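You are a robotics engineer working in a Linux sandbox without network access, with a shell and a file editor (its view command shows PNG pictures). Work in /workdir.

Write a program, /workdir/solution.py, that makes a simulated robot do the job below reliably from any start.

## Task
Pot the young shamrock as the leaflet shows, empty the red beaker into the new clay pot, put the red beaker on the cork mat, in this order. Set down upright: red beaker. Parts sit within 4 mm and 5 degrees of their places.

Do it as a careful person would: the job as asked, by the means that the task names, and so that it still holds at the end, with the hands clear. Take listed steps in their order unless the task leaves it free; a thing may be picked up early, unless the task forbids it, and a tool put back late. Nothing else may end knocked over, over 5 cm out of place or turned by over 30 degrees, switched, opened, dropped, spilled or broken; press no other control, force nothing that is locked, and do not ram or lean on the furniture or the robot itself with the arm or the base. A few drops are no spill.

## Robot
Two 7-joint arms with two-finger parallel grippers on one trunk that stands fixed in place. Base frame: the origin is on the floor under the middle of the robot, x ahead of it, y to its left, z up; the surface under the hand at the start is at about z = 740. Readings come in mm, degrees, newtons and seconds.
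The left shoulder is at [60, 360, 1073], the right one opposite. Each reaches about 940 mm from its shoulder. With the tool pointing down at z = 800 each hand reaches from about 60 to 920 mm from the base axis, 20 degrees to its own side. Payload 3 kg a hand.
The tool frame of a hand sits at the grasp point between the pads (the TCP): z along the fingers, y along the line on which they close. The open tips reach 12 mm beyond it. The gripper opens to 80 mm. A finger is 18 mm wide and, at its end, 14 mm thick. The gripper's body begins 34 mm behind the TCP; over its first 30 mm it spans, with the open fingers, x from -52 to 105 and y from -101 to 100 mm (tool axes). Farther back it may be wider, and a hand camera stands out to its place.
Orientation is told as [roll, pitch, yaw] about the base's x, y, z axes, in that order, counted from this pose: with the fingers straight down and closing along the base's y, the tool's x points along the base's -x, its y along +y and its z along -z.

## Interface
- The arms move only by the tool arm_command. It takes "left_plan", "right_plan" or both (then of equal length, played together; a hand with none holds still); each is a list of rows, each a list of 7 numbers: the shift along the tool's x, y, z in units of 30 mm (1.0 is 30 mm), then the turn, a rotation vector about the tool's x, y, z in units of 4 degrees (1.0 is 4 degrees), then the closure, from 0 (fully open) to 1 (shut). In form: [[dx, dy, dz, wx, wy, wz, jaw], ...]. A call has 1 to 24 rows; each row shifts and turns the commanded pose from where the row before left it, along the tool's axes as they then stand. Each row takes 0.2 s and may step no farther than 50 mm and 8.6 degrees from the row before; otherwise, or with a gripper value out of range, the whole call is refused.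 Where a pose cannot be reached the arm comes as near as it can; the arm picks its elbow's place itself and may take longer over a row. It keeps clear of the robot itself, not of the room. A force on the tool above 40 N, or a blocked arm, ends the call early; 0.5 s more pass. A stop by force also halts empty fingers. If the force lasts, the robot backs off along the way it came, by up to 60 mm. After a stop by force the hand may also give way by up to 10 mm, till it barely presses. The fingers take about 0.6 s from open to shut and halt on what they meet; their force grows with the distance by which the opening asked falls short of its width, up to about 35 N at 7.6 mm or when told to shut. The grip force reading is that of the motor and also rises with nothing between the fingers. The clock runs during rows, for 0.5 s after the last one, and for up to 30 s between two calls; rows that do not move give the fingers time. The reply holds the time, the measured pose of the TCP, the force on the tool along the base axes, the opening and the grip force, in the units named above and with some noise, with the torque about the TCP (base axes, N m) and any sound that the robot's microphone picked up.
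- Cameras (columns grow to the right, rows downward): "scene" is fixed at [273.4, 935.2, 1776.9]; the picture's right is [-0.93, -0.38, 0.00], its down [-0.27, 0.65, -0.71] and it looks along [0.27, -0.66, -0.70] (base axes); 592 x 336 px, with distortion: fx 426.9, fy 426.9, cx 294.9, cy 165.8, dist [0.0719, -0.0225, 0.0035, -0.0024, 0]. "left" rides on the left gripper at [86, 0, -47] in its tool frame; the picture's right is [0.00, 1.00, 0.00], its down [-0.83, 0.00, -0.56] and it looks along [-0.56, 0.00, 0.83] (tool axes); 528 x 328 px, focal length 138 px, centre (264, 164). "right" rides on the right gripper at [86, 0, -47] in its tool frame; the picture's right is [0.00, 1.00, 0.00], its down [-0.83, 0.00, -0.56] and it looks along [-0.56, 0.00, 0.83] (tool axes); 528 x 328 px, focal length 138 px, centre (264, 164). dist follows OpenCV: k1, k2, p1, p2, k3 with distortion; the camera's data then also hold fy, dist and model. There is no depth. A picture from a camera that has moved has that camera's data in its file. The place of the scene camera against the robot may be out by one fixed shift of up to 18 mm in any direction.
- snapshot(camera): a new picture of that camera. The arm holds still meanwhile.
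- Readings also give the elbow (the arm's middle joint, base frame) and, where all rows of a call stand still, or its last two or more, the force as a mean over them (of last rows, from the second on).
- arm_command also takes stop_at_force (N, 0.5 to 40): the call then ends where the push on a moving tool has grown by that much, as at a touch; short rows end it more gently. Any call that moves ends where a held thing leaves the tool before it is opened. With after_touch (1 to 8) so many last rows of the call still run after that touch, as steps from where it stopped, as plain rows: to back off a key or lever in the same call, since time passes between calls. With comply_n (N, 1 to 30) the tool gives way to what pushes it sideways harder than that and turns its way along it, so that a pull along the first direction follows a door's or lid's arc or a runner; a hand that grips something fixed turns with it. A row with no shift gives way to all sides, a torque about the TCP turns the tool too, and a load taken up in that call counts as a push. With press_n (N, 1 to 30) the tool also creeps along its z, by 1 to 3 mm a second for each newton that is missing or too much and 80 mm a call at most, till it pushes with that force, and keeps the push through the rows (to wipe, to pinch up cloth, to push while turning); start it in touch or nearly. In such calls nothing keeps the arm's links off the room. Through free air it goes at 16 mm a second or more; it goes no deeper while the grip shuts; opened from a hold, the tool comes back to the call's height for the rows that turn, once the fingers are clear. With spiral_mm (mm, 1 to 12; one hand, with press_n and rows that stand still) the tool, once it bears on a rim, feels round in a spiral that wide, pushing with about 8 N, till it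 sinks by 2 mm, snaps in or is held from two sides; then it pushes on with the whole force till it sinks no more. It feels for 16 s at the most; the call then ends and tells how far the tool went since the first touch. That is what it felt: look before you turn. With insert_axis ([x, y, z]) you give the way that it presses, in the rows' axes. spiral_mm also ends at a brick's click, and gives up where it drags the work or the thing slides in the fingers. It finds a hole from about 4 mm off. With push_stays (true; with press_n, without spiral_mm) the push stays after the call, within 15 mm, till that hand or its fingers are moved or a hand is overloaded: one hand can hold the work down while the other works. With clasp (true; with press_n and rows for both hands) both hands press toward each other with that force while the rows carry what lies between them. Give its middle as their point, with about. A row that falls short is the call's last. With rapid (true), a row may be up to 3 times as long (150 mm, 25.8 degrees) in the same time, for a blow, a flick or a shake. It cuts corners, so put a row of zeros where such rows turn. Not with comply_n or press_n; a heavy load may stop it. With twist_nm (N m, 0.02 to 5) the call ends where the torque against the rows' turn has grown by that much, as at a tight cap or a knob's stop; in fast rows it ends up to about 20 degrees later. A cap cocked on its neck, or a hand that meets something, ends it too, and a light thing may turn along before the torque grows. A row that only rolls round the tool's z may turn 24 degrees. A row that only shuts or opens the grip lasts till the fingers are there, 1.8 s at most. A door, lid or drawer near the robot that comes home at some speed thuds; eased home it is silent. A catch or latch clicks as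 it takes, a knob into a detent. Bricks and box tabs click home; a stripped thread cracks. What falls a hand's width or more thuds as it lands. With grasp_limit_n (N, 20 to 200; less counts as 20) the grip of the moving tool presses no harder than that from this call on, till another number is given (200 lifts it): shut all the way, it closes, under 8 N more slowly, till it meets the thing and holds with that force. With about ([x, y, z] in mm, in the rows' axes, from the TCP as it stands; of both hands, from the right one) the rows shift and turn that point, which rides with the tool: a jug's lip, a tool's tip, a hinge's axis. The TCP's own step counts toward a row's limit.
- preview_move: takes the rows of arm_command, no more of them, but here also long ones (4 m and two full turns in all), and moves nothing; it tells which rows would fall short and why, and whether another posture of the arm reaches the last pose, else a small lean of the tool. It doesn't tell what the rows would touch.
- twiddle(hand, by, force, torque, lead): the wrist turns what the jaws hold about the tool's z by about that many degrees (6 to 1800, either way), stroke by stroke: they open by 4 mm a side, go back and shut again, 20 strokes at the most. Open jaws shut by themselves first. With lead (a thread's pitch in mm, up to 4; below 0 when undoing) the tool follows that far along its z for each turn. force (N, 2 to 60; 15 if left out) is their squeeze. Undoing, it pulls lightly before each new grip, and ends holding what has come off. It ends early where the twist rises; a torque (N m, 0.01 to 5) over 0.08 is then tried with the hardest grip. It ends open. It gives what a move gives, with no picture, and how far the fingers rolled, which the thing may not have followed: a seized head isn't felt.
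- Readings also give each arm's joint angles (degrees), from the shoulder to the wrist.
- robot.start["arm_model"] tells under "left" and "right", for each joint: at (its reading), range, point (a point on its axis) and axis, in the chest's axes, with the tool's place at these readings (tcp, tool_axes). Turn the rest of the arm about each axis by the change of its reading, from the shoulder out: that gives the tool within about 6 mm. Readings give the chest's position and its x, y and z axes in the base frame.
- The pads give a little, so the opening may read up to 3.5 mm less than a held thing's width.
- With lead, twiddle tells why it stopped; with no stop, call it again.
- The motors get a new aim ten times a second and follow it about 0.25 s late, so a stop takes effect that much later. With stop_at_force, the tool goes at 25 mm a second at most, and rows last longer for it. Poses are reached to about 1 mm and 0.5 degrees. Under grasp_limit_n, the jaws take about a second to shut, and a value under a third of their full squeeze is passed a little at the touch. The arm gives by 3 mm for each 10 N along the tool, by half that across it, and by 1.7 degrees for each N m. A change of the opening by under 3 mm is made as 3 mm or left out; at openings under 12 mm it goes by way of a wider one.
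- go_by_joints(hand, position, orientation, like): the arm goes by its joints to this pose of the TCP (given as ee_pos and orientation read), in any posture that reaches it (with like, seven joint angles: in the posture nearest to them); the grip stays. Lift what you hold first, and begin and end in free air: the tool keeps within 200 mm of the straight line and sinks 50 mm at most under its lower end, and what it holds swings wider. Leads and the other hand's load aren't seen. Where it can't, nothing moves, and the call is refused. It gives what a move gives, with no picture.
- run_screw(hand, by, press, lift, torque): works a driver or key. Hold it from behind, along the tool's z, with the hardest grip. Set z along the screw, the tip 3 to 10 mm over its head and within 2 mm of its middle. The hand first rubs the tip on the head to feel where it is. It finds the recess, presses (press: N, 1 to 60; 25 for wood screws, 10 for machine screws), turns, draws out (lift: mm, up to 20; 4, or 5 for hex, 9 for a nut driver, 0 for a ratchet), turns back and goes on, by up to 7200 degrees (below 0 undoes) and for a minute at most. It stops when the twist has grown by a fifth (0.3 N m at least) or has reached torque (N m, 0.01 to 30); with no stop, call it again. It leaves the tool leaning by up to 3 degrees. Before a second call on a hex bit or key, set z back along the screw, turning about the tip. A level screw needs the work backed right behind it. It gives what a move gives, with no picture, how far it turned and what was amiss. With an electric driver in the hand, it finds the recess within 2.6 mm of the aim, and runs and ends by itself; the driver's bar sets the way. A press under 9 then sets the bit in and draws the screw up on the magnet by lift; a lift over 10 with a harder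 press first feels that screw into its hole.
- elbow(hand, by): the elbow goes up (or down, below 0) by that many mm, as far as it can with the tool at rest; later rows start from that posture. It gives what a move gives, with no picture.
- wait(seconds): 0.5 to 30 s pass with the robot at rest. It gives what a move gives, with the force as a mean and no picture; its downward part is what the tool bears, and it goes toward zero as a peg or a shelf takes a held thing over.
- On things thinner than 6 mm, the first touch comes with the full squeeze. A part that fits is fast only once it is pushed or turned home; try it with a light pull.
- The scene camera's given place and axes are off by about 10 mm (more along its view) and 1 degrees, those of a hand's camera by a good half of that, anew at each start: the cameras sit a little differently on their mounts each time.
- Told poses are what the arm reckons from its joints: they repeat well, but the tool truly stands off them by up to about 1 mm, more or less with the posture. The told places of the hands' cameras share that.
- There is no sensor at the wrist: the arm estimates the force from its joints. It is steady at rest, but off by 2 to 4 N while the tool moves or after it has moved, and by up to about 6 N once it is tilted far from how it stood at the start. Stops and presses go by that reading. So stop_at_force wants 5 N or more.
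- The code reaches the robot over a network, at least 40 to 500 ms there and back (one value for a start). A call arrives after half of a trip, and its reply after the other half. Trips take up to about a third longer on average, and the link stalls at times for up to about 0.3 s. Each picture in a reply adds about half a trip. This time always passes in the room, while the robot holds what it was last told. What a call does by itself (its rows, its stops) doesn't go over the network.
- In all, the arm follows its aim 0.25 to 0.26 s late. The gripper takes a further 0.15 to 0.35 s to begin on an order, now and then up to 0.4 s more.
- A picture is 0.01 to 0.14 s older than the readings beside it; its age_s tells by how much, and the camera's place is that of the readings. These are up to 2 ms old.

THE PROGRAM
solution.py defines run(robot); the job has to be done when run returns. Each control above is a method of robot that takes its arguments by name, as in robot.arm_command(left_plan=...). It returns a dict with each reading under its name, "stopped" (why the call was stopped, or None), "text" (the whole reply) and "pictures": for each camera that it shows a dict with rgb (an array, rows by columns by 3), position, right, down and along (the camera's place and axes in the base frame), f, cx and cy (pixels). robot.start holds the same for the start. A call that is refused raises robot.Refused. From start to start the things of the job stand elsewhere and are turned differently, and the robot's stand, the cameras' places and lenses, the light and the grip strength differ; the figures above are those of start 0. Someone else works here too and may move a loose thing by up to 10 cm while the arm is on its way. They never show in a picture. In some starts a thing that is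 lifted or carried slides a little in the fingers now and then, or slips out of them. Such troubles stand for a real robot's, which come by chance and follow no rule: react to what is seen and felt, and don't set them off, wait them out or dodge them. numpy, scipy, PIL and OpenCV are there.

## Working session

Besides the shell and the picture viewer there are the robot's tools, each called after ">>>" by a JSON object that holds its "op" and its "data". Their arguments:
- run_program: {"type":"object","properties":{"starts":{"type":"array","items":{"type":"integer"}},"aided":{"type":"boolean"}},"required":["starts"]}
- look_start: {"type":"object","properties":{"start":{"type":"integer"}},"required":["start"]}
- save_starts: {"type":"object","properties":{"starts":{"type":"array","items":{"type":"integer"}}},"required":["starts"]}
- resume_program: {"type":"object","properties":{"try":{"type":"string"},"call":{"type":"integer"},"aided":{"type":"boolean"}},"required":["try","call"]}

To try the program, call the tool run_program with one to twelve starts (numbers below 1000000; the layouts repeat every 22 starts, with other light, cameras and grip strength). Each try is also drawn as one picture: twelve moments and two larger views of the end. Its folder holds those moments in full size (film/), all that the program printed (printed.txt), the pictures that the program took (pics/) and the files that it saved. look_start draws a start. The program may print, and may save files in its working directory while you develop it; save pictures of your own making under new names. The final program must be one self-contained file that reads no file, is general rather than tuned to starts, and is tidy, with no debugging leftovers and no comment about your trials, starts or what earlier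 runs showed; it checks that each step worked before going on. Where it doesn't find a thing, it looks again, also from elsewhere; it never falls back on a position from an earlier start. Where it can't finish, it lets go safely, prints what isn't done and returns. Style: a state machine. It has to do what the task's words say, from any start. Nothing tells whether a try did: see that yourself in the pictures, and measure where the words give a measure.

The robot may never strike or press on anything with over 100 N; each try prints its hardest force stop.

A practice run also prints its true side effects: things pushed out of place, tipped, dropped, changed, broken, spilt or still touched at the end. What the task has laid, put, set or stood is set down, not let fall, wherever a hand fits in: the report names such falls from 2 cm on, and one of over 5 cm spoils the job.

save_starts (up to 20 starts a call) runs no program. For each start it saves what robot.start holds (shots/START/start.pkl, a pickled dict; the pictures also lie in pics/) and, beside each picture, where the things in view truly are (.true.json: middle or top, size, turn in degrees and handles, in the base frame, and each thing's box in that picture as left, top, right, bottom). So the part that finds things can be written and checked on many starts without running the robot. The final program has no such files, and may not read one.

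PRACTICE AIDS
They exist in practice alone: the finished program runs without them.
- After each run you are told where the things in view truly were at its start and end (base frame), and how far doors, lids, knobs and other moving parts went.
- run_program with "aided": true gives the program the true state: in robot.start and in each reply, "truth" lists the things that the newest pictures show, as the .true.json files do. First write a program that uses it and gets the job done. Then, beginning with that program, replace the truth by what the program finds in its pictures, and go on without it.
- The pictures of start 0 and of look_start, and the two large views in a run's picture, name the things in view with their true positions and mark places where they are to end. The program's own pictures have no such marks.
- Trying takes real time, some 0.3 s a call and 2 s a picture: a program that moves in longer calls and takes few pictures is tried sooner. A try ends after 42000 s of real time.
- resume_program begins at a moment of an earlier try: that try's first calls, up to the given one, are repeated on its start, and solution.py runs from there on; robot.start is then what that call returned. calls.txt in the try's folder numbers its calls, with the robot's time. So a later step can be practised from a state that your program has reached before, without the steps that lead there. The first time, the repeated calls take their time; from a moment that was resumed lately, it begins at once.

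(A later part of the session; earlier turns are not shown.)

```bash
cd /workdir; sed -n 419,510p src/50_job.py; cat src/20_arm.py
```

```text
        """Measure how the thing sits in the hand. False if it is not there."""
        name, handling = self.name, HANDLING[self.name]
        if not self.holding():
            return False
        # The shamrock hangs loosely, and stands up on its foot again when it is let go.
        pivot = view.load[name] if name == "shamrock" else view.tool
        result = fit_brim(view) if name == "beaker" else measure(name, view, view.load, handling.play, pivot)
        if result.support > SURE:
            standing = upright(*place_of(result.pose), yaw_of(view.load[name]))
            self.held = inverse(view.tool) @ (standing if name == "shamrock" else result.pose)
        return True

    def slid(self):
        """Whether the thing has moved far from where it was gripped."""
        return apart(self.held, inverse(self.transfer.grip))[0] > 4

    # Moving

    def travel(self, arm, tool, joints, opening=80):
        """Take an empty hand to a pose, straight if that is free and else from above. True if it got there."""
        for other in self.arms:
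            if other is not arm:
                self.park(other)
        self.arm, arm.closure = arm, 1 - opening / 80
        way = densified([arm.pose, tool])
        posture = passable(arm, arm.joints, way, self.world)
        if (posture is None or posture_change(posture, joints) > 0.8
                or self.world.clearance(way, gripper_points(80), 40.0).min() < 25):
            high = aloft(tool)
            arm.follow([aloft(arm.pose)])
            posture = passable(arm, joints, [tool, high], World())
            if posture is None or not arm.swing(high, posture):
                return False
            return arm.follow([shifted(tool, UP * min(90, (high - tool)[2, 3]))]) and arm.follow(
                [tool], step=8, stop_at_force=TOUCH)
        return arm.follow([tool], step=45, turn=8)

    def feel_for_slot(self, tool):
        """Dab the label's stem round its slot. The tool's goal, moved over to where the stem went in; or None."""
        arm = self.arm
        for dab in DABS:
            aim = shifted(tool, self.delivery.goal[0, :3, :2] @ dab)
            arm.follow([shifted(aim, UP * 18)], step=5)
            arm.follow([shifted(aim, UP * 8)], step=1.5, stop_at_force=TOUCH - 1)
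            if not self.holding() or (arm.pose - tool)[2, 3] < 11:
                return shifted(tool, place_of(arm.pose - tool) * (1, 1, 0))
            arm.follow([shifted(arm.pose, UP * 5)], step=5)
        return None

    def park(self, arm):
        tool = frame(np.multiply(PARKED, (1, arm.outward, 1)), POINTING_DOWN)
        if apart(arm.pose, tool)[0] > 20:
            arm.follow([aloft(arm.pose)])
            arm.swing(tool, arm.chain.solve(tool[None])[0][0])

    def release(self):
        """Open the jaws and draw back."""
        for opening in HANDLING[self.name].release if self.arm.closure == 1 else ():
            self.arm.set_jaws(opening)
        self.held = None
        self.arm.follow([backed(self.arm.pose, STANDOFF)], step=10)

    def let_go(self):
        """Lower whatever is still held until it rests or the open hand would fit no deeper, and release it."""
        arm, name = self.arm, self.name
        if self.held is not None:
            load = arm.pose @ self.held
            self.world[name] = self.world.settled(name, load)
            if self.holding():
                way = densified([arm.pose, shifted(arm.pose, UP * (self.world[name] - load)[2, 3])], step=3)
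                gaps = self.world.without(name).clearance(way, gripper_points(HANDLING[name].release[-1]))
                arm.follow([way[np.append(gaps[1:] < 1, True).argmax()]], step=5, stop_at_force=TOUCH)
        self.release()

    def holding(self):
        return (self.held is not None and not self.arm.slipped
                and self.arm.opening > HANDLING[self.name].widths[0] - 2)

    def give_up(self):
        """Put whatever is still held down on a free spot."""
        if self.holding():
            load = self.arm.pose @ self.held
            delivery = plan_delivery(self.arm, self.name, load, self.free_places(), self.world)
            if delivery:
                self.arm.follow(delivery.path @ inverse(self.held))
            self.let_go()


def run(robot):
    Job(robot).run()
# -------------------------------------------------------------------------------------------------------- arms

# How far the wrist lies behind the TCP, and how far it gets from the shoulder.
HAND, REACH = 207.0, 810.0

# Balls that fill the forearm: their offsets from the wrist, sideways and toward the elbow, and their radii.
FOREARM = ((-8, 0, 55), (35, 0, 56), (80, 0, 59), (85, 60, 46), (80, 120, 44), (50, 180, 55), (0, 220, 62),
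           (0, 300, 65))


class Chain:
    """The kinematics of one arm, for many postures at once."""

    def __init__(self, model, chest, chest_axes):
        axes, origin = np.array(chest_axes, float).T, np.array(chest, float)
        self.at = np.radians(model["at"])
        self.low, self.high = np.radians(model["range"]).T
        self.points = np.array(model["point"]) @ axes.T + origin
        self.axes = unit(np.array(model["axis"]) @ axes.T)
        self.tool = frame(axes @ model["tcp"] + origin, axes @ np.array(model["tool_axes"]).T)
        self.cross = np.array([np.cross(np.eye(3), axis) for axis in self.axes])
        self.shoulder = self.points[0]

    def forward(self, joints):
        """The tool's poses, and a point on each joint's axis with its direction."""
        count = len(joints)
        turned, moved = np.tile(np.eye(3), (count, 1, 1)), np.zeros((count, 3))
        points, axes = np.empty((count, 7, 3)), np.empty((count, 7, 3))
        for j, cross in enumerate(self.cross):
            points[:, j], axes[:, j] = turned @ self.points[j] + moved, turned @ self.axes[j]
            angle = (joints[:, j] - self.at[j])[:, None, None]
            turned = turned @ (np.eye(3) + np.sin(angle) * cross + (1 - np.cos(angle)) * (cross @ cross))
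            moved = points[:, j] - turned @ self.points[j]
        poses = np.tile(np.eye(4), (count, 1, 1))
        poses[:, :3, :3], poses[:, :3, 3] = turned, moved
        return poses @ self.tool, points, axes

    def converge(self, joints, goals, rounds):
        """Postures near the given ones that reach the goals with the elbow up, and whether they do."""
        joints = joints.copy()
        for left in range(rounds, -1, -1):
            poses, points, axes = self.forward(joints)
            twist = Rotation.from_matrix(goals[..., :3, :3] @ np.swapaxes(poses[:, :3, :3], 1, 2)).as_rotvec()
            error = np.hstack([(place_of(goals) - place_of(poses)) / 300, twist])
            size = np.linalg.norm(error, axis=1)
            if not left:
                return joints, size < 0.004
            error *= np.minimum(1.0, 0.4 / np.maximum(size, 1e-9))[:, None]
            effect = np.concatenate([np.cross(axes, place_of(poses)[:, None] - points) / 300, axes], axis=2)
            drift = np.zeros_like(joints)
            drift[:, 2] = -0.2 * joints[:, 2] * (left > 2)
            error -= np.einsum("nj,njk->nk", drift, effect)
            normal = np.swapaxes(effect, 1, 2) @ effect + 1e-3 * np.eye(6)
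            joints += drift + (effect @ np.linalg.solve(normal, error[..., None]))[..., 0]
            joints[:, :6] = np.clip(joints[:, :6], self.low[:6], self.high[:6])

    def strain(self, joints, caution):
        """How awkward postures are; infinite next to a joint's stop, a stretched elbow or a straight wrist."""
        room = np.degrees(np.minimum(joints - self.low, self.high - joints))
        room[:, 3] = np.minimum(room[:, 3], np.degrees(joints[:, 3]) - 32)
        room[:, 5] = np.minimum(room[:, 5], np.degrees(joints[:, 5]) - 8)
        return np.where(room.min(axis=1) > 7 * caution, ((14 / np.maximum(room, 1.0)) ** 2).sum(axis=1), np.inf)

    def solve(self, goals, caution=1.0):
        """The easiest posture for each goal, and its strain."""
        wrists = np.radians([0.0, 100.0, -100.0])
        goals = np.repeat(goals, len(wrists), axis=0)
        reach = place_of(backed(goals, HAND)) - self.shoulder
        seeds = np.tile(np.radians([0.0, 20.0, 0.0, 95.0, 0.0, 85.0, 0.0]), (len(goals), 1))
        seeds[:, 0] = np.arctan2(reach[:, 1], reach[:, 0]) * self.axes[0, 2]
        seeds[:, 4] = np.resize(wrists, len(goals))
        poses, _, axes = self.forward(seeds)
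        roll = np.swapaxes(poses[:, :3, :3], 1, 2) @ goals[:, :3, :3]
        sense = np.sum(axes[:, 6] * poses[:, :3, 2], axis=1)
        seeds[:, 6] = sense * np.arctan2(roll[:, 1, 0] - roll[:, 0, 1], roll[:, 0, 0] + roll[:, 1, 1])
        joints, reached = self.converge(seeds, goals, 24)
        joints[:, 6] = (joints[:, 6] - self.low[6]) % (2 * np.pi) + self.low[6]
        strain = np.where(reached, self.strain(joints, caution), np.inf).reshape(-1, len(wrists))
        best = strain.argmin(axis=1)
        each = np.arange(len(best))
        return joints.reshape(-1, len(wrists), 7)[each, best], strain[each, best]

    def clearance(self, joints, world):
        """The gap that wrist and forearm leave in each posture; the forearm joins the wrist from one side."""
        poses, points, axes = self.forward(joints)
        elbow, wrist, aside = points[:, 3], points[:, 5], axes[:, 5]
        back = axes[:, 4] * np.sign(np.sum(axes[:, 4] * (elbow - wrist), axis=1, keepdims=True))
        balls = [(place_of(backed(poses, depth)), radius) for depth, radius in ((150, 48), (HAND, 56), (245, 50))]
        balls += [(wrist + out * aside + up * back, radius) for out, up, radius in FOREARM]
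        centres, radii = zip(*balls, (elbow, 65))
        return (world.distance(np.stack(centres, axis=1), 90.0) - radii).min(axis=1)

    def trace(self, joints, poses, caution):
        """The postures on a way through these poses, and the worst strain on it."""
        postures, joints = [], joints[None]
        for pose in poses:
            joints, reached = self.converge(joints, pose, 7)
            if not reached[0]:
                return None, np.inf
            postures.append(joints[0])
        postures = np.array(postures)
        return postures, self.strain(postures, caution).max()


class Arm:
    """One arm with its gripper. Both arms share one dict that holds the newest readings."""

    def __init__(self, robot, side, readings):
        self.robot, self.side, self.readings = robot, side, readings
        self.chain = Chain(readings["arm_model"][side], readings["chest position"], readings["chest axes"])
        self.outward = np.sign(self.chain.shoulder[1])
        self.closure, self.slipped = 0.0, False

    def read(self, name):
        return self.readings[self.side + "_" + name]

    @property
    def pose(self):
        axes = Rotation.from_euler("xyz", self.read("orientation"), degrees=True).as_matrix() @ POINTING_DOWN
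        return frame(self.read("ee_pos"), axes)

    @property
    def joints(self):
        return np.radians(self.read("joint angles"))

    @property
    def opening(self):
        return self.read("opening")

    @property
    def caution(self):
        """The share of its margins that a plan keeps: with a thing already in hand, a tighter way will do."""
        return 0.3 if self.closure == 1 else 1.0

    def command(self, rows, **options):
        self.readings.update(self.robot.arm_command(**{self.side + "_plan": rows}, **options))
        self.slipped |= "left the tool" in str(self.readings["stopped"])

    def follow(self, poses, step=30.0, turn=6.0, linger=1e-3, shake=0.0, **options):
        """Move through the poses, easing in and out. True if the tool got there.

        A row goes at most a step and a turn, and each leg lingers for at least so many rows. The tool may shake to
        and fro along its x on the way.
        """
        track = [self.pose] + list(poses)
        efforts = [max(*np.divide(apart(a, b), (step, turn)), linger) for a, b in zip(track, track[1:])]
        marks = np.concatenate([[0.0], np.cumsum(efforts)])
        calls = int(np.ceil(marks[-1] / 22))
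        count = int(np.ceil(marks[-1] / calls + 1.6))
        pace = np.minimum(1.0, np.minimum(np.arange(1, count + 1), np.arange(count, 0, -1)) / 2.5)
        for call in range(calls):
            rows, last = [], self.pose
            for row, mark in enumerate((call + np.cumsum(pace) / pace.sum()) * marks[-1] / calls, 1):
                leg = min(np.searchsorted(marks, mark), len(efforts)) - 1
                pose = blend(track[leg], track[leg + 1], (mark - marks[leg]) / efforts[leg])
                pose = pose @ frame((shake * (-1) ** row * (row < count), 0.0, 0.0))
                shift = last[:3, :3].T @ (place_of(pose) - place_of(last))
                rows.append([*(shift / 30).tolist(), *(turn_between(last, pose) / 4).tolist(), self.closure])
                last = pose
            self.command(rows, **options)
            distance, angle = apart(self.pose, last)
            if self.readings["stopped"] or distance > 5 or angle > 3:
                return False
        return True

    def swing(self, pose, joints):
        """Go by the joints to a pose, in the posture nearest to the given one. True if the tool got there."""
        angles = Rotation.from_matrix(pose[:3, :3] @ POINTING_DOWN).as_euler("xyz", degrees=True)
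        try:
            self.readings.update(self.robot.go_by_joints(hand=self.side, position=place_of(pose).tolist(),
                                                         orientation=angles.tolist(),
                                                         like=np.degrees(joints).tolist()))
        except self.robot.Refused:
            return False
        distance, angle = apart(self.pose, pose)
        return distance < 8 and angle < 4

    def set_jaws(self, opening, **options):
        self.closure = float(np.clip(1 - opening / 80, 0.0, 1.0))
        self.command([[0.0] * 6 + [self.closure]], **options)
        self.slipped = False
```

```bash
cd /workdir; cat src/30_eyes.py
```

```text
# ------------------------------------------------------------------------------------------------------ vision

# Spans of hue, saturation and brightness, all from logarithms of the colour against that of the table top.
ANY = (-999.0, 999.0)
COLOURS = {
    "stand": ((20, 42), (0.17, 0.45), (-2.2, -0.35)),
    "wood": ((10, 55), (0.07, 0.6), ANY),
    "saucer": ((174, 200), (0.17, 9.0), ANY),
    "glaze": ((150, 215), (0.06, 9.0), ANY),
    "pot": ((21, 37), (0.38, 9.0), ANY),
    "lit clay": ((15, 42), (0.22, 9.0), (-0.45, 9.0)),
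    "drainage disc": ((28, 80), (0.027, 0.13), (-1.3, 9.0)),
    "pale": (ANY, (-1.0, 0.25), (-1.3, 9.0)),
    "coir disc": ((39, 52), (0.42, 0.85), ANY),
    "shamrock": (ANY, (-1.0, 0.25), (-9.0, -0.7)),
    "black": (ANY, ANY, (-9.0, -2.2)),
    "leaves": ((108, 150), (0.2, 9.0), ANY),
    "label": ((71, 92), (0.45, 9.0), ANY),
    "block": ((38, 57), (0.18, 0.46), (-2.0, -0.38)),
    "beaker": ((0, 19), (0.36, 9.0), ANY),
    "mat": ((50, 63), (0.29, 0.5), (-0.8, 0.3)),
    "leaflet": (ANY, (-1.0, 0.3), (-0.3, 9.0)),
}

# What tells the inside of an outline from the outside, where that is not just the thing's colour against white.
TONES = {"stand": {"wood": 1}, "saucer": {"glaze": 1}, "pot": {"pot": 1, "lit clay": 1, "leaflet": -0.5},
         "drainage disc": {"drainage disc": 0.5, "pale": 0.5},
         "shamrock": {"shamrock": 1, "black": 1, "leaves": 1, "leaflet": -0.5}}

# How each thing is searched for: the colour and height of slices through it, and the turns to try.
SEARCHES = {
    "saucer": ([("saucer", 25)], [0]),
    "pot": ([("pot", 10), ("pot", 45), ("pot", 84)], [0]),
    "beaker": ([("beaker", 10), ("beaker", 70), ("beaker", 135)], [0]),
    "stand": ([("stand", 20)], range(0, 180, 5)),
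    "mat": ([("mat", 5)], range(0, 90, 5)),
    "shamrock": ([("shamrock", 8), ("leaves", 80), ("leaves", 100)], [0]),
    "label": ([("label", 22), ("label", 40)], range(-180, 0, 8)),
    "leaflet": ([("leaflet", 130), ("leaflet", 180), ("leaflet", 230)], range(-114, -65, 3)),
    "coir disc": ([("coir disc", 12)], [0]),
    "block": ([("block", 21)], range(0, 180, 8)),
}
TABLE_REGION = ((500.0, 1130.0), (-660.0, 660.0))
LEAFLET_REGION = ((840.0, 1200.0), (-660.0, 660.0))

# How far a fit may shift and turn a pose along and about its own axes.
RESTING = (20.0, 20.0, 0.0, 0.0, 0.0, 10.0)
NUDGED = (3.0, 3.0, 0.0, 0.0, 0.0, 1.0)
MOUNTED = (4.0, 4.0, 8.0, 0.6, 0.6, 0.6)

# How many pixels from an outline its edges are looked for, round by round.
NEAR = (6, 4, 2, 1.5)
FAR = (14, 9, *NEAR)
WIDE = (32, 22, *FAR)

# The radius of the shamrock's leaves as seen from straight above, all the way round from its x axis.
FOLIAGE = (43.1, 43.4, 46.0, 49.2, 44.6, 36.5, 39.9, 44.7, 44.6, 46.8, 49.2, 47.0, 42.3, 37.9, 41.2, 41.6, 42.9, 44.0,
           46.4, 43.3, 39.9, 41.7, 42.3, 43.6, 46.8, 47.5, 44.5, 37.7, 38.1, 42.9, 42.4, 43.5, 45.0, 48.4, 40.5, 40.4)

# Heights above the shamrock's foot: of its lowest leaf, of its widest part, and of the camera that looks down on it.
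LOWEST_LEAF, FOLIAGE_HEIGHT, FOLIAGE_EYE = 38.0, 80.0, 240.0

# The holes in the drainage disc, and the height at which the beaker's brim shows from just above it.
HOLES = np.vstack([ring(0, 0, 1), ring(16, 0, 6)])
BRIM = 140.6

# A measured pose, the share of what was looked at that bears it out, and how many points of it were in sight.
Fit = namedtuple("Fit", "pose support count")
SURE, GONE, FEW = 0.55, 0.3, 40

# How near to a camera an edge is still of use, and the weight of a fit's first guess against the edges.
NEAREST, PRIOR = 30.0, 10.0


class Camera:
    """What has been learnt about a hand camera: its true seat on the mount, and the colour it gives the table."""

    def __init__(self):
        self.mount, self.white = np.eye(4), None


class View:
    """One picture of a hand camera."""

    def __init__(self, picture, camera, tool, opening, load=None):
        self.rgb, self.camera, self.tool, self.opening = picture["rgb"].astype(np.float32), camera, tool, opening
        self.load = load or World()
        self.told = frame(apply(tool, LENS[None])[0], np.column_stack([picture[k] for k in ("right", "down", "along")]))
        self.focal, self.centre = picture["f"], np.array([picture["cx"], picture["cy"]]) - 0.5
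        self.maps = {}

    @property
    def eye(self):
        return place_of(self.told @ self.camera.mount)

    def project(self, points, mount=None):
        """The pixels of points; those behind the camera land far outside of the picture."""
        pose = self.told @ (self.camera.mount if mount is None else mount)
        local = (points - place_of(pose)) @ pose[:3, :3]
        return np.clip(local[..., :2] / np.maximum(local[..., 2:], 1e-3) * self.focal + self.centre, -2e4, 2e4)

    def likeness(self, colour, softness=1.0):
        """How much each pixel looks like a colour, from 0 to 1."""
        if (colour, softness) not in self.maps:
            rgb = cv2.GaussianBlur(self.rgb, (0, 0), 0.6) / self.camera.white
            red, green, blue = np.moveaxis(np.log(rgb + 0.02), -1, 0)
            hue = (np.degrees(np.arctan2(green - blue, red - green)) + 90) % 360 - 90
            features = hue, np.hypot(green - blue, red - green), np.log(rgb.mean(axis=-1) + 0.02)
            result = np.ones_like(hue)
            for feature, (low, high), soft in zip(features, COLOURS[colour], (5.0, 0.008 + 0.12 * features[1], 0.2)):
                result *= np.clip(0.5 + np.minimum(feature - low, high - feature) / (soft * softness), 0.0, 1.0)
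            self.maps[colour, softness] = result.astype(np.float32)
        return self.maps[colour, softness]

    def unhidden(self, margin, subject=None):
        """1 where the own gripper, grown by a margin, and its load, unless that is the subject, hide nothing."""
        mask = np.ones(self.rgb.shape[:2], np.float32)
        solids = [apply(self.tool, corners(np.array(box) + (-margin, margin)))
                  for box in fingers(self.opening) + [((-20, 20), (-100, 100), (-40, -34))]]
        solids += [apply(pose, SHAPES[name].skin) for name, pose in self.load.without(subject).items()]
        for solid in solids:
            cv2.fillConvexPoly(mask, cv2.convexHull(np.rint(self.project(solid)).astype(np.int32)), 0.0)
        return mask

    @staticmethod
    def sample(image, pixels):
        return map_coordinates(image, [pixels[..., 1], pixels[..., 0]], order=1)

    def in_sight(self, points, world):
        """Whether no thing stands between each point and the camera."""
        lengths = np.minimum(np.arange(3.0, 300.0, 3.0), np.linalg.norm(self.eye - points, axis=1)[:, None])
        rays = points[:, None] + unit(self.eye - points)[:, None] * lengths[..., None]
        return world.distance(rays, 2.0, table=False).min(axis=1, initial=2.0) > 0.5

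    def shown(self, points, world):
        """The pixels of those points that nothing hides."""
        pixels = self.project(points)
        return pixels[(self.sample(self.unhidden(2), pixels) > 0.99) & self.in_sight(points, world)]

    def outline(self, name, pose, world):
        """Points of a thing on its outline, as far as nothing hides them, with their pixels and outward normals."""
        unhidden = cv2.erode(self.unhidden(1.5, name), np.ones((3, 3)), borderValue=0)
        parts, polygons = [(np.zeros((0, 3)), np.zeros((0, 2)))], []
        for hull in SHAPES[name].hulls:
            hull = hull[apply(inverse(self.told) @ pose, hull)[:, 2] > NEAREST / 3]
            if len(hull) < 4:
                continue
            pixels = self.project(apply(pose, hull)).astype(np.float32)
            loop = cv2.convexHull(pixels, returnPoints=False)[:, 0]
            loop = np.append(loop, loop[0])
            shares = np.linspace(0, 1, 32, endpoint=False)[:, None, None]
            points = (hull[loop[:-1]] * (1 - shares) + hull[loop[1:]] * shares).swapaxes(0, 1).reshape(-1, 3)
            steps = np.repeat(np.diff(pixels[loop], axis=0), len(shares), axis=0)
            track = self.project(apply(pose, points)).clip(0, unhidden.shape[::-1])
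            walked = np.concatenate([[0.0], np.cumsum(np.linalg.norm(np.diff(track, axis=0), axis=1) + 1e-6)])
            marks = np.arange(0.5, walked[-1], max(1.5, walked[-1] / 250))
            points = np.column_stack([np.interp(marks, walked, axis) for axis in points.T])
            parts.append((points, unit(steps[np.searchsorted(walked, marks) - 1][:, ::-1] * (1, -1))))
            polygons.append(pixels[loop])
        points, normals = (np.vstack(column) for column in zip(*parts))
        placed = apply(pose, points)
        pixels = self.project(placed)
        free = np.minimum(*(self.sample(unhidden, pixels + side * normals) for side in (3, -3))) > 0.99
        free &= apply(inverse(self.told), placed)[:, 2] > NEAREST
        free &= (points[:, 2] < LOWEST_LEAF) | (name != "shamrock")
        for polygon in polygons if len(polygons) > 1 else []:
            free &= np.array([cv2.pointPolygonTest(polygon, tuple(p), False) < 0 for p in pixels + normals], bool)
        free[free] = self.in_sight(placed[free], world.without(name))
        return points[free], pixels[free], normals[free]

    def edges(self, colour, pixels, normals, reach):
        """How far along each normal the colour ends, and where such an edge was found."""
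        steps = np.arange(-reach - 3, reach + 3.01, 0.25)
        line = pixels[:, None] + steps[:, None] * normals[:, None]
        rgb = np.stack([self.sample(self.rgb[..., c], line) for c in range(3)], axis=-1)
        rgb = 3 * rgb - 2 * self.camera.white * np.mean(rgb / self.camera.white, axis=-1, keepdims=True)
        tones = TONES.get(colour, {colour: 1, "leaflet": -0.5})
        inner = np.minimum(1.0, sum(share * self.likeness(tone, 6) for tone, share in tones.items()))
        like = np.cumsum(self.sample(inner, line), axis=1)
        contrast = np.linalg.norm(rgb[:, 15:-9] - rgb[:, 9:-15], axis=-1)
        ending = (like[:, 9:-15] - like[:, :-24] - like[:, 24:] + like[:, 15:-9]) / 9
        peak = np.zeros(contrast.shape, bool)
        peak[:, 1:-1] = (contrast[:, 1:-1] >= contrast[:, :-2]) & (contrast[:, 1:-1] >= contrast[:, 2:])
        score = peak * (contrast > 4) * (ending > 0.05) * ending * contrast
        score *= 1 - 0.4 * (steps[12:-12] / reach) ** 2
        best = score.argmax(axis=1).clip(1, score.shape[1] - 2)
        before, top, after = (np.take_along_axis(contrast, best[:, None] + k, axis=1)[:, 0] for k in (-1, 0, 1))
        fraction = np.clip(0.5 * (before - after) / np.minimum(before - 2 * top + after, -1e-6), -1, 1)
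        return steps[best + 12] + 0.25 * fraction, score.max(axis=1, initial=0.0) > 0


def grid_of(region, cell):
    return np.stack(np.meshgrid(*(np.arange(low, high, cell) for low, high in region), indexing="ij"), axis=-1)


def raised(grid, z):
    return np.concatenate([grid, np.full(grid.shape[:-1] + (1,), float(z))], axis=-1)


def learn_white(views):
    """The table top is the commonest pale colour at the table's height."""
    points = raised(grid_of(((540, 900), (-500, 500)), 8), TABLE).reshape(-1, 3)
    samples = []
    for view in views:
        pixels = view.project(points)
        pixels = pixels[view.sample(view.unhidden(12), pixels) > 0.99]
        samples.append(np.column_stack([view.sample(view.rgb[..., c], pixels) for c in range(3)]))
    samples = np.vstack(samples)
    white = np.median(samples, axis=0)
    for _ in range(3):
        white = np.median(samples[np.ptp(np.log((samples + 2) / white), axis=1) < 0.08], axis=0)
    return white


def search(name, views, world, region=TABLE_REGION, base=TABLE, margin=2.0):
    """The free place where slices through a thing best match its colours in the views, and how well they do."""
    slices, yaws = SEARCHES[name]
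    shape, cell = SHAPES[name], 8.0 if name == "leaflet" else 3.0
    grid = grid_of(region, cell)
    half = int(shape.radius / cell) + 8
    local = grid_of([(-half * cell, (half + 0.5) * cell)] * 2, cell)
    scores = np.zeros((len(yaws),) + grid.shape[:2], np.float32)
    for colour, height in slices:
        points = raised(grid, base + height)
        total, weight = np.zeros(grid.shape[:2], np.float32), np.zeros(grid.shape[:2], np.float32)
        for view in views:
            pixels = view.project(points).astype(np.float32)
            trust = cv2.remap(view.unhidden(margin), pixels, None, cv2.INTER_LINEAR)
            trust *= (300 / np.linalg.norm(points - view.eye, axis=-1)) ** 2
            total += trust * cv2.remap(view.likeness(colour), pixels, None, cv2.INTER_LINEAR)
            weight += trust
        plan = total / (weight + 0.05)
        for score, yaw in zip(scores, yaws):
            section = raised(local, height) @ turning(UP * yaw)
            solid = shape.distance(section) < cell * 0.6
            inside = cv2.fillConvexPoly(np.zeros(solid.shape, np.uint8), cv2.convexHull(
                cv2.findNonZero(solid.astype(np.uint8))), 1)
            gap = cv2.distanceTransform(1 - inside, cv2.DIST_L2, 3)
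            around = (gap > 1.5) & (gap < 5)
            if name == "leaflet":
                # Only the ends of a board tell it from what lies before and behind it.
                around &= np.abs(section[..., 0]) > 215
                inside[np.abs(section[..., 0]) < 165] = 0
            kernel = inside / inside.sum() - 0.7 * around / around.sum()
            score += cv2.filter2D(plan, -1, kernel.astype(np.float32), borderType=cv2.BORDER_CONSTANT) / len(slices)
    scores[:, world.without(name, "mat", "block").distance(raised(grid, base + 10), 30.0, table=False) < 8] = 0
    turn, row, column = np.unravel_index(scores.argmax(), scores.shape)
    return upright(*grid[row, column], base, yaws[turn]), float(scores.max())


def fit(views, world, freedom, reaches=NEAR, cameras=(), about=None):
    """Fit the outlines of some things, and the mounts of some cameras, to the edges in the views.

    The freedom of each thing is told along and about its own axes, or those of the frame given as about.
    """
    starts = {**{name: world[name] for name in freedom}, **{camera: camera.mount for camera in cameras}}
    spreads = {**freedom, **dict.fromkeys(cameras, MOUNTED)}
    unknowns = [(key, axis) for key in starts for axis in np.flatnonzero(spreads[key])]
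    values = np.zeros(len(unknowns))

    def pose_at(key, values):
        change = np.zeros(6)
        for (owner, axis), value in zip(unknowns, values):
            if owner == key:
                change[axis] = value * spreads[key][axis]
        pivot = starts[key] if about is None else about
        return pivot @ frame(change[:3], turning(change[3:])) @ inverse(pivot) @ starts[key]

    def misses(group, values):
        view, name, points, targets, normals = group
        mount = pose_at(view.camera, values) if view.camera in cameras else None
        return np.sum((view.project(apply(pose_at(name, values), points), mount) - targets) * normals, axis=1)

    for reach in reaches:
        groups, counts = [], dict.fromkeys(freedom, 0)
        for view, name in product(views, freedom):
            points, pixels, normals = view.outline(name, pose_at(name, values), world)
            # From very near, a millimetre is more than a pixel and counts as the unit of error.
            zoom = np.maximum(1.0, view.focal / np.linalg.norm(apply(pose_at(name, values), points) - view.eye, axis=1))
            offsets, found = view.edges(name, pixels, normals, reach * (np.median(zoom) if len(zoom) else 1.0))
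            counts[name] += len(points)
            targets = pixels + offsets[:, None] * normals
            groups.append((view, name, points[found], targets[found], (normals / zoom[:, None])[found]))
        errors = np.concatenate([misses(group, values) for group in groups])
        slopes = np.column_stack([np.concatenate([
            (misses(group, values + 0.01 * nudge) - misses(group, values)) / 0.01
            if key in (group[1], group[0].camera) else np.zeros(len(group[2])) for group in groups])
            for (key, _), nudge in zip(unknowns, np.eye(len(unknowns)))])
        step = np.zeros(len(unknowns))
        for scale in reach * np.array([1.0, 0.5, 0.3, 0.2, 0.2]):
            weighted = slopes.T / (1 + ((errors + slopes @ step) / scale) ** 2)
            step = -np.linalg.solve(weighted @ slopes + PRIOR * np.eye(len(step)), weighted @ errors + PRIOR * values)
        values += step
        for camera in cameras:
            camera.mount = pose_at(camera, values)
    close = dict.fromkeys(freedom, 0)
    for group in groups:
        close[group[1]] += int(np.sum(np.abs(misses(group, values)) < 0.9))
    return {name: Fit(pose_at(name, values), close[name] / max(counts[name], 1), counts[name]) for name in freedom}


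def darkness(views, world, points):
    """How dark some points look in red, against the table, in the views that show them; 0 if none does."""
    levels = np.concatenate([view.sample(view.rgb[..., 0], view.shown(points, world)) / view.camera.white[0]
                             for view in views])
    return 1 - np.median(levels) if len(levels) else 0.0


def fit_holes(views, region, base):
    """The drainage disc's pose from its seven holes: its colour is too like that of the table."""
    grid, patch = grid_of(region, 1.0), raised(grid_of([(-19, 20)] * 2, 1.0), 0)
    fits = []
    for view in views:
        pixels = view.project(raised(grid, base + SHAPES["drainage disc"].height)).astype(np.float32)
        plan = np.log(cv2.remap(view.rgb[..., 1], pixels, None, cv2.INTER_LINEAR) + 5)
        spread = np.sqrt(np.abs(cv2.blur(plan ** 2, (39, 39)) - cv2.blur(plan, (39, 39)) ** 2) + 1e-4)
        for yaw in range(0, 60, 6):
            holes = np.exp(-np.sum((patch[..., None, :] - apply(upright(yaw=yaw), HOLES)) ** 2, axis=-1) / 7).sum(-1)
            match = cv2.filter2D(plan, -1, (holes.mean() - holes) / (holes.std() * holes.size)) / spread
            place = np.average(grid.reshape(-1, 2), axis=0, weights=np.exp(40 * (match - match.max())).ravel())
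            fits.append(Fit(upright(*place, base), float(match.max()), match.size))
    return max(fits, key=lambda each: each.support)


def fit_foliage(view, pose):
    """The shamrock's pose from the outline of its leaves in a view from above."""
    known = np.fft.rfft(FOLIAGE)[:len(FOLIAGE) // 2] * 2 / len(FOLIAGE)
    circles = np.array([ring(radius, FOLIAGE_HEIGHT, 180) for radius in np.arange(28.25, 58.0, 0.5)])
    # This measure of green is blind to both the grey of the table and the red of the pot.
    green = view.rgb / view.camera.white @ (-0.31, 1.0, -0.69) * cv2.dilate(view.likeness("leaves"), np.ones((5, 5)))
    place = place_of(pose)
    usual = max(np.median(view.sample(green, view.project(circles[:16] + place))), 0.03)
    cover = green / np.maximum(cv2.dilate(green, np.ones((5, 5))), 0.4 * usual)
    for _ in range(6):
        covered = np.clip((view.sample(cover, view.project(circles + place)) - 0.3) / 0.4, 0.0, 1.0)
        outline = 28 + 0.5 * np.maximum.accumulate(covered[::-1]).sum(axis=0)
        seen = np.fft.rfft(outline)[:len(known)] * 2 / len(outline)
        matches = np.fft.irfft(np.concatenate([[0, 0], (seen * known.conj())[2:]]), 360) * 180
        yaw = matches.argmax()
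        offset = seen[1] - known[1] * np.exp(-1j * np.radians(yaw))
        place = place + (offset.real, -offset.imag, 0.0)
    likeness = matches.max() / (np.linalg.norm(seen[2:]) * np.linalg.norm(known[2:]) + 1e-6)
    return Fit(upright(*place, yaw), likeness ** 2 * (abs(seen[0] - known[0]) < 10), len(outline))


def fit_brim(view):
    """The held beaker's pose from how far up its far wall the red reaches: the lens is too near to see more."""
    pose, heights = view.load["beaker"], np.arange(115.0, 165.0, 0.25)
    away = bearing(view.tool[:3, 2] @ pose[:3, :3])
    wall = np.array([28.5 * heading(away + aside) for aside in range(-20, 21, 4)])[:, None] + heights[:, None] * UP
    red = view.sample(view.likeness("beaker"), view.project(apply(pose, wall)))
    slide = np.median(heights[np.cumsum(red - 0.5, axis=1).argmax(axis=1)]) - BRIM
    return Fit(pose @ frame(UP * slide * (abs(slide) > 2)), np.mean(red[:, :20] > 0.5), len(wall))


def surroundings(pose, span):
    return [(centre - span, centre + span) for centre in place_of(pose)[:2]]


def fit_leaves(view, world):
    """How much green there is where the shamrock's leaves are thought to be."""
    pose = world["shamrock"]
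    heart = view.shown(apply(pose, np.vstack([ring(30, 90, 30), ring(20, 105, 30)])), world.without("shamrock"))
    green = cv2.dilate(view.likeness("leaves"), np.ones((5, 5)))
    return Fit(pose, view.sample(green, heart).sum() / max(len(heart), 1), len(heart))


def measure(name, view, world, freedom=NUDGED, about=None):
    """The pose of a thing near the place where it is thought to be."""
    if name == "drainage disc" and name not in view.load:
        return fit_holes([view], surroundings(world[name], 30), world[name][2, 3])
    # The camera's own height is a little uncertain, so a thing may seem to float; its size tells how far it is.
    floating, best = np.maximum(freedom, (0, 0, 3, 0, 0, 0)), None
    for reaches in [NEAR] if freedom is NUDGED else [NEAR, FAR, WIDE]:
        if not best or best.support < 0.8:
            result = fit([view], world, {name: floating}, reaches, about=about)[name]
            best = result if not best or result.support > best.support + 0.03 else best
    return best._replace(pose=shifted(best.pose, UP * (world[name] - best.pose)[2, 3] * (not freedom[2])))
```

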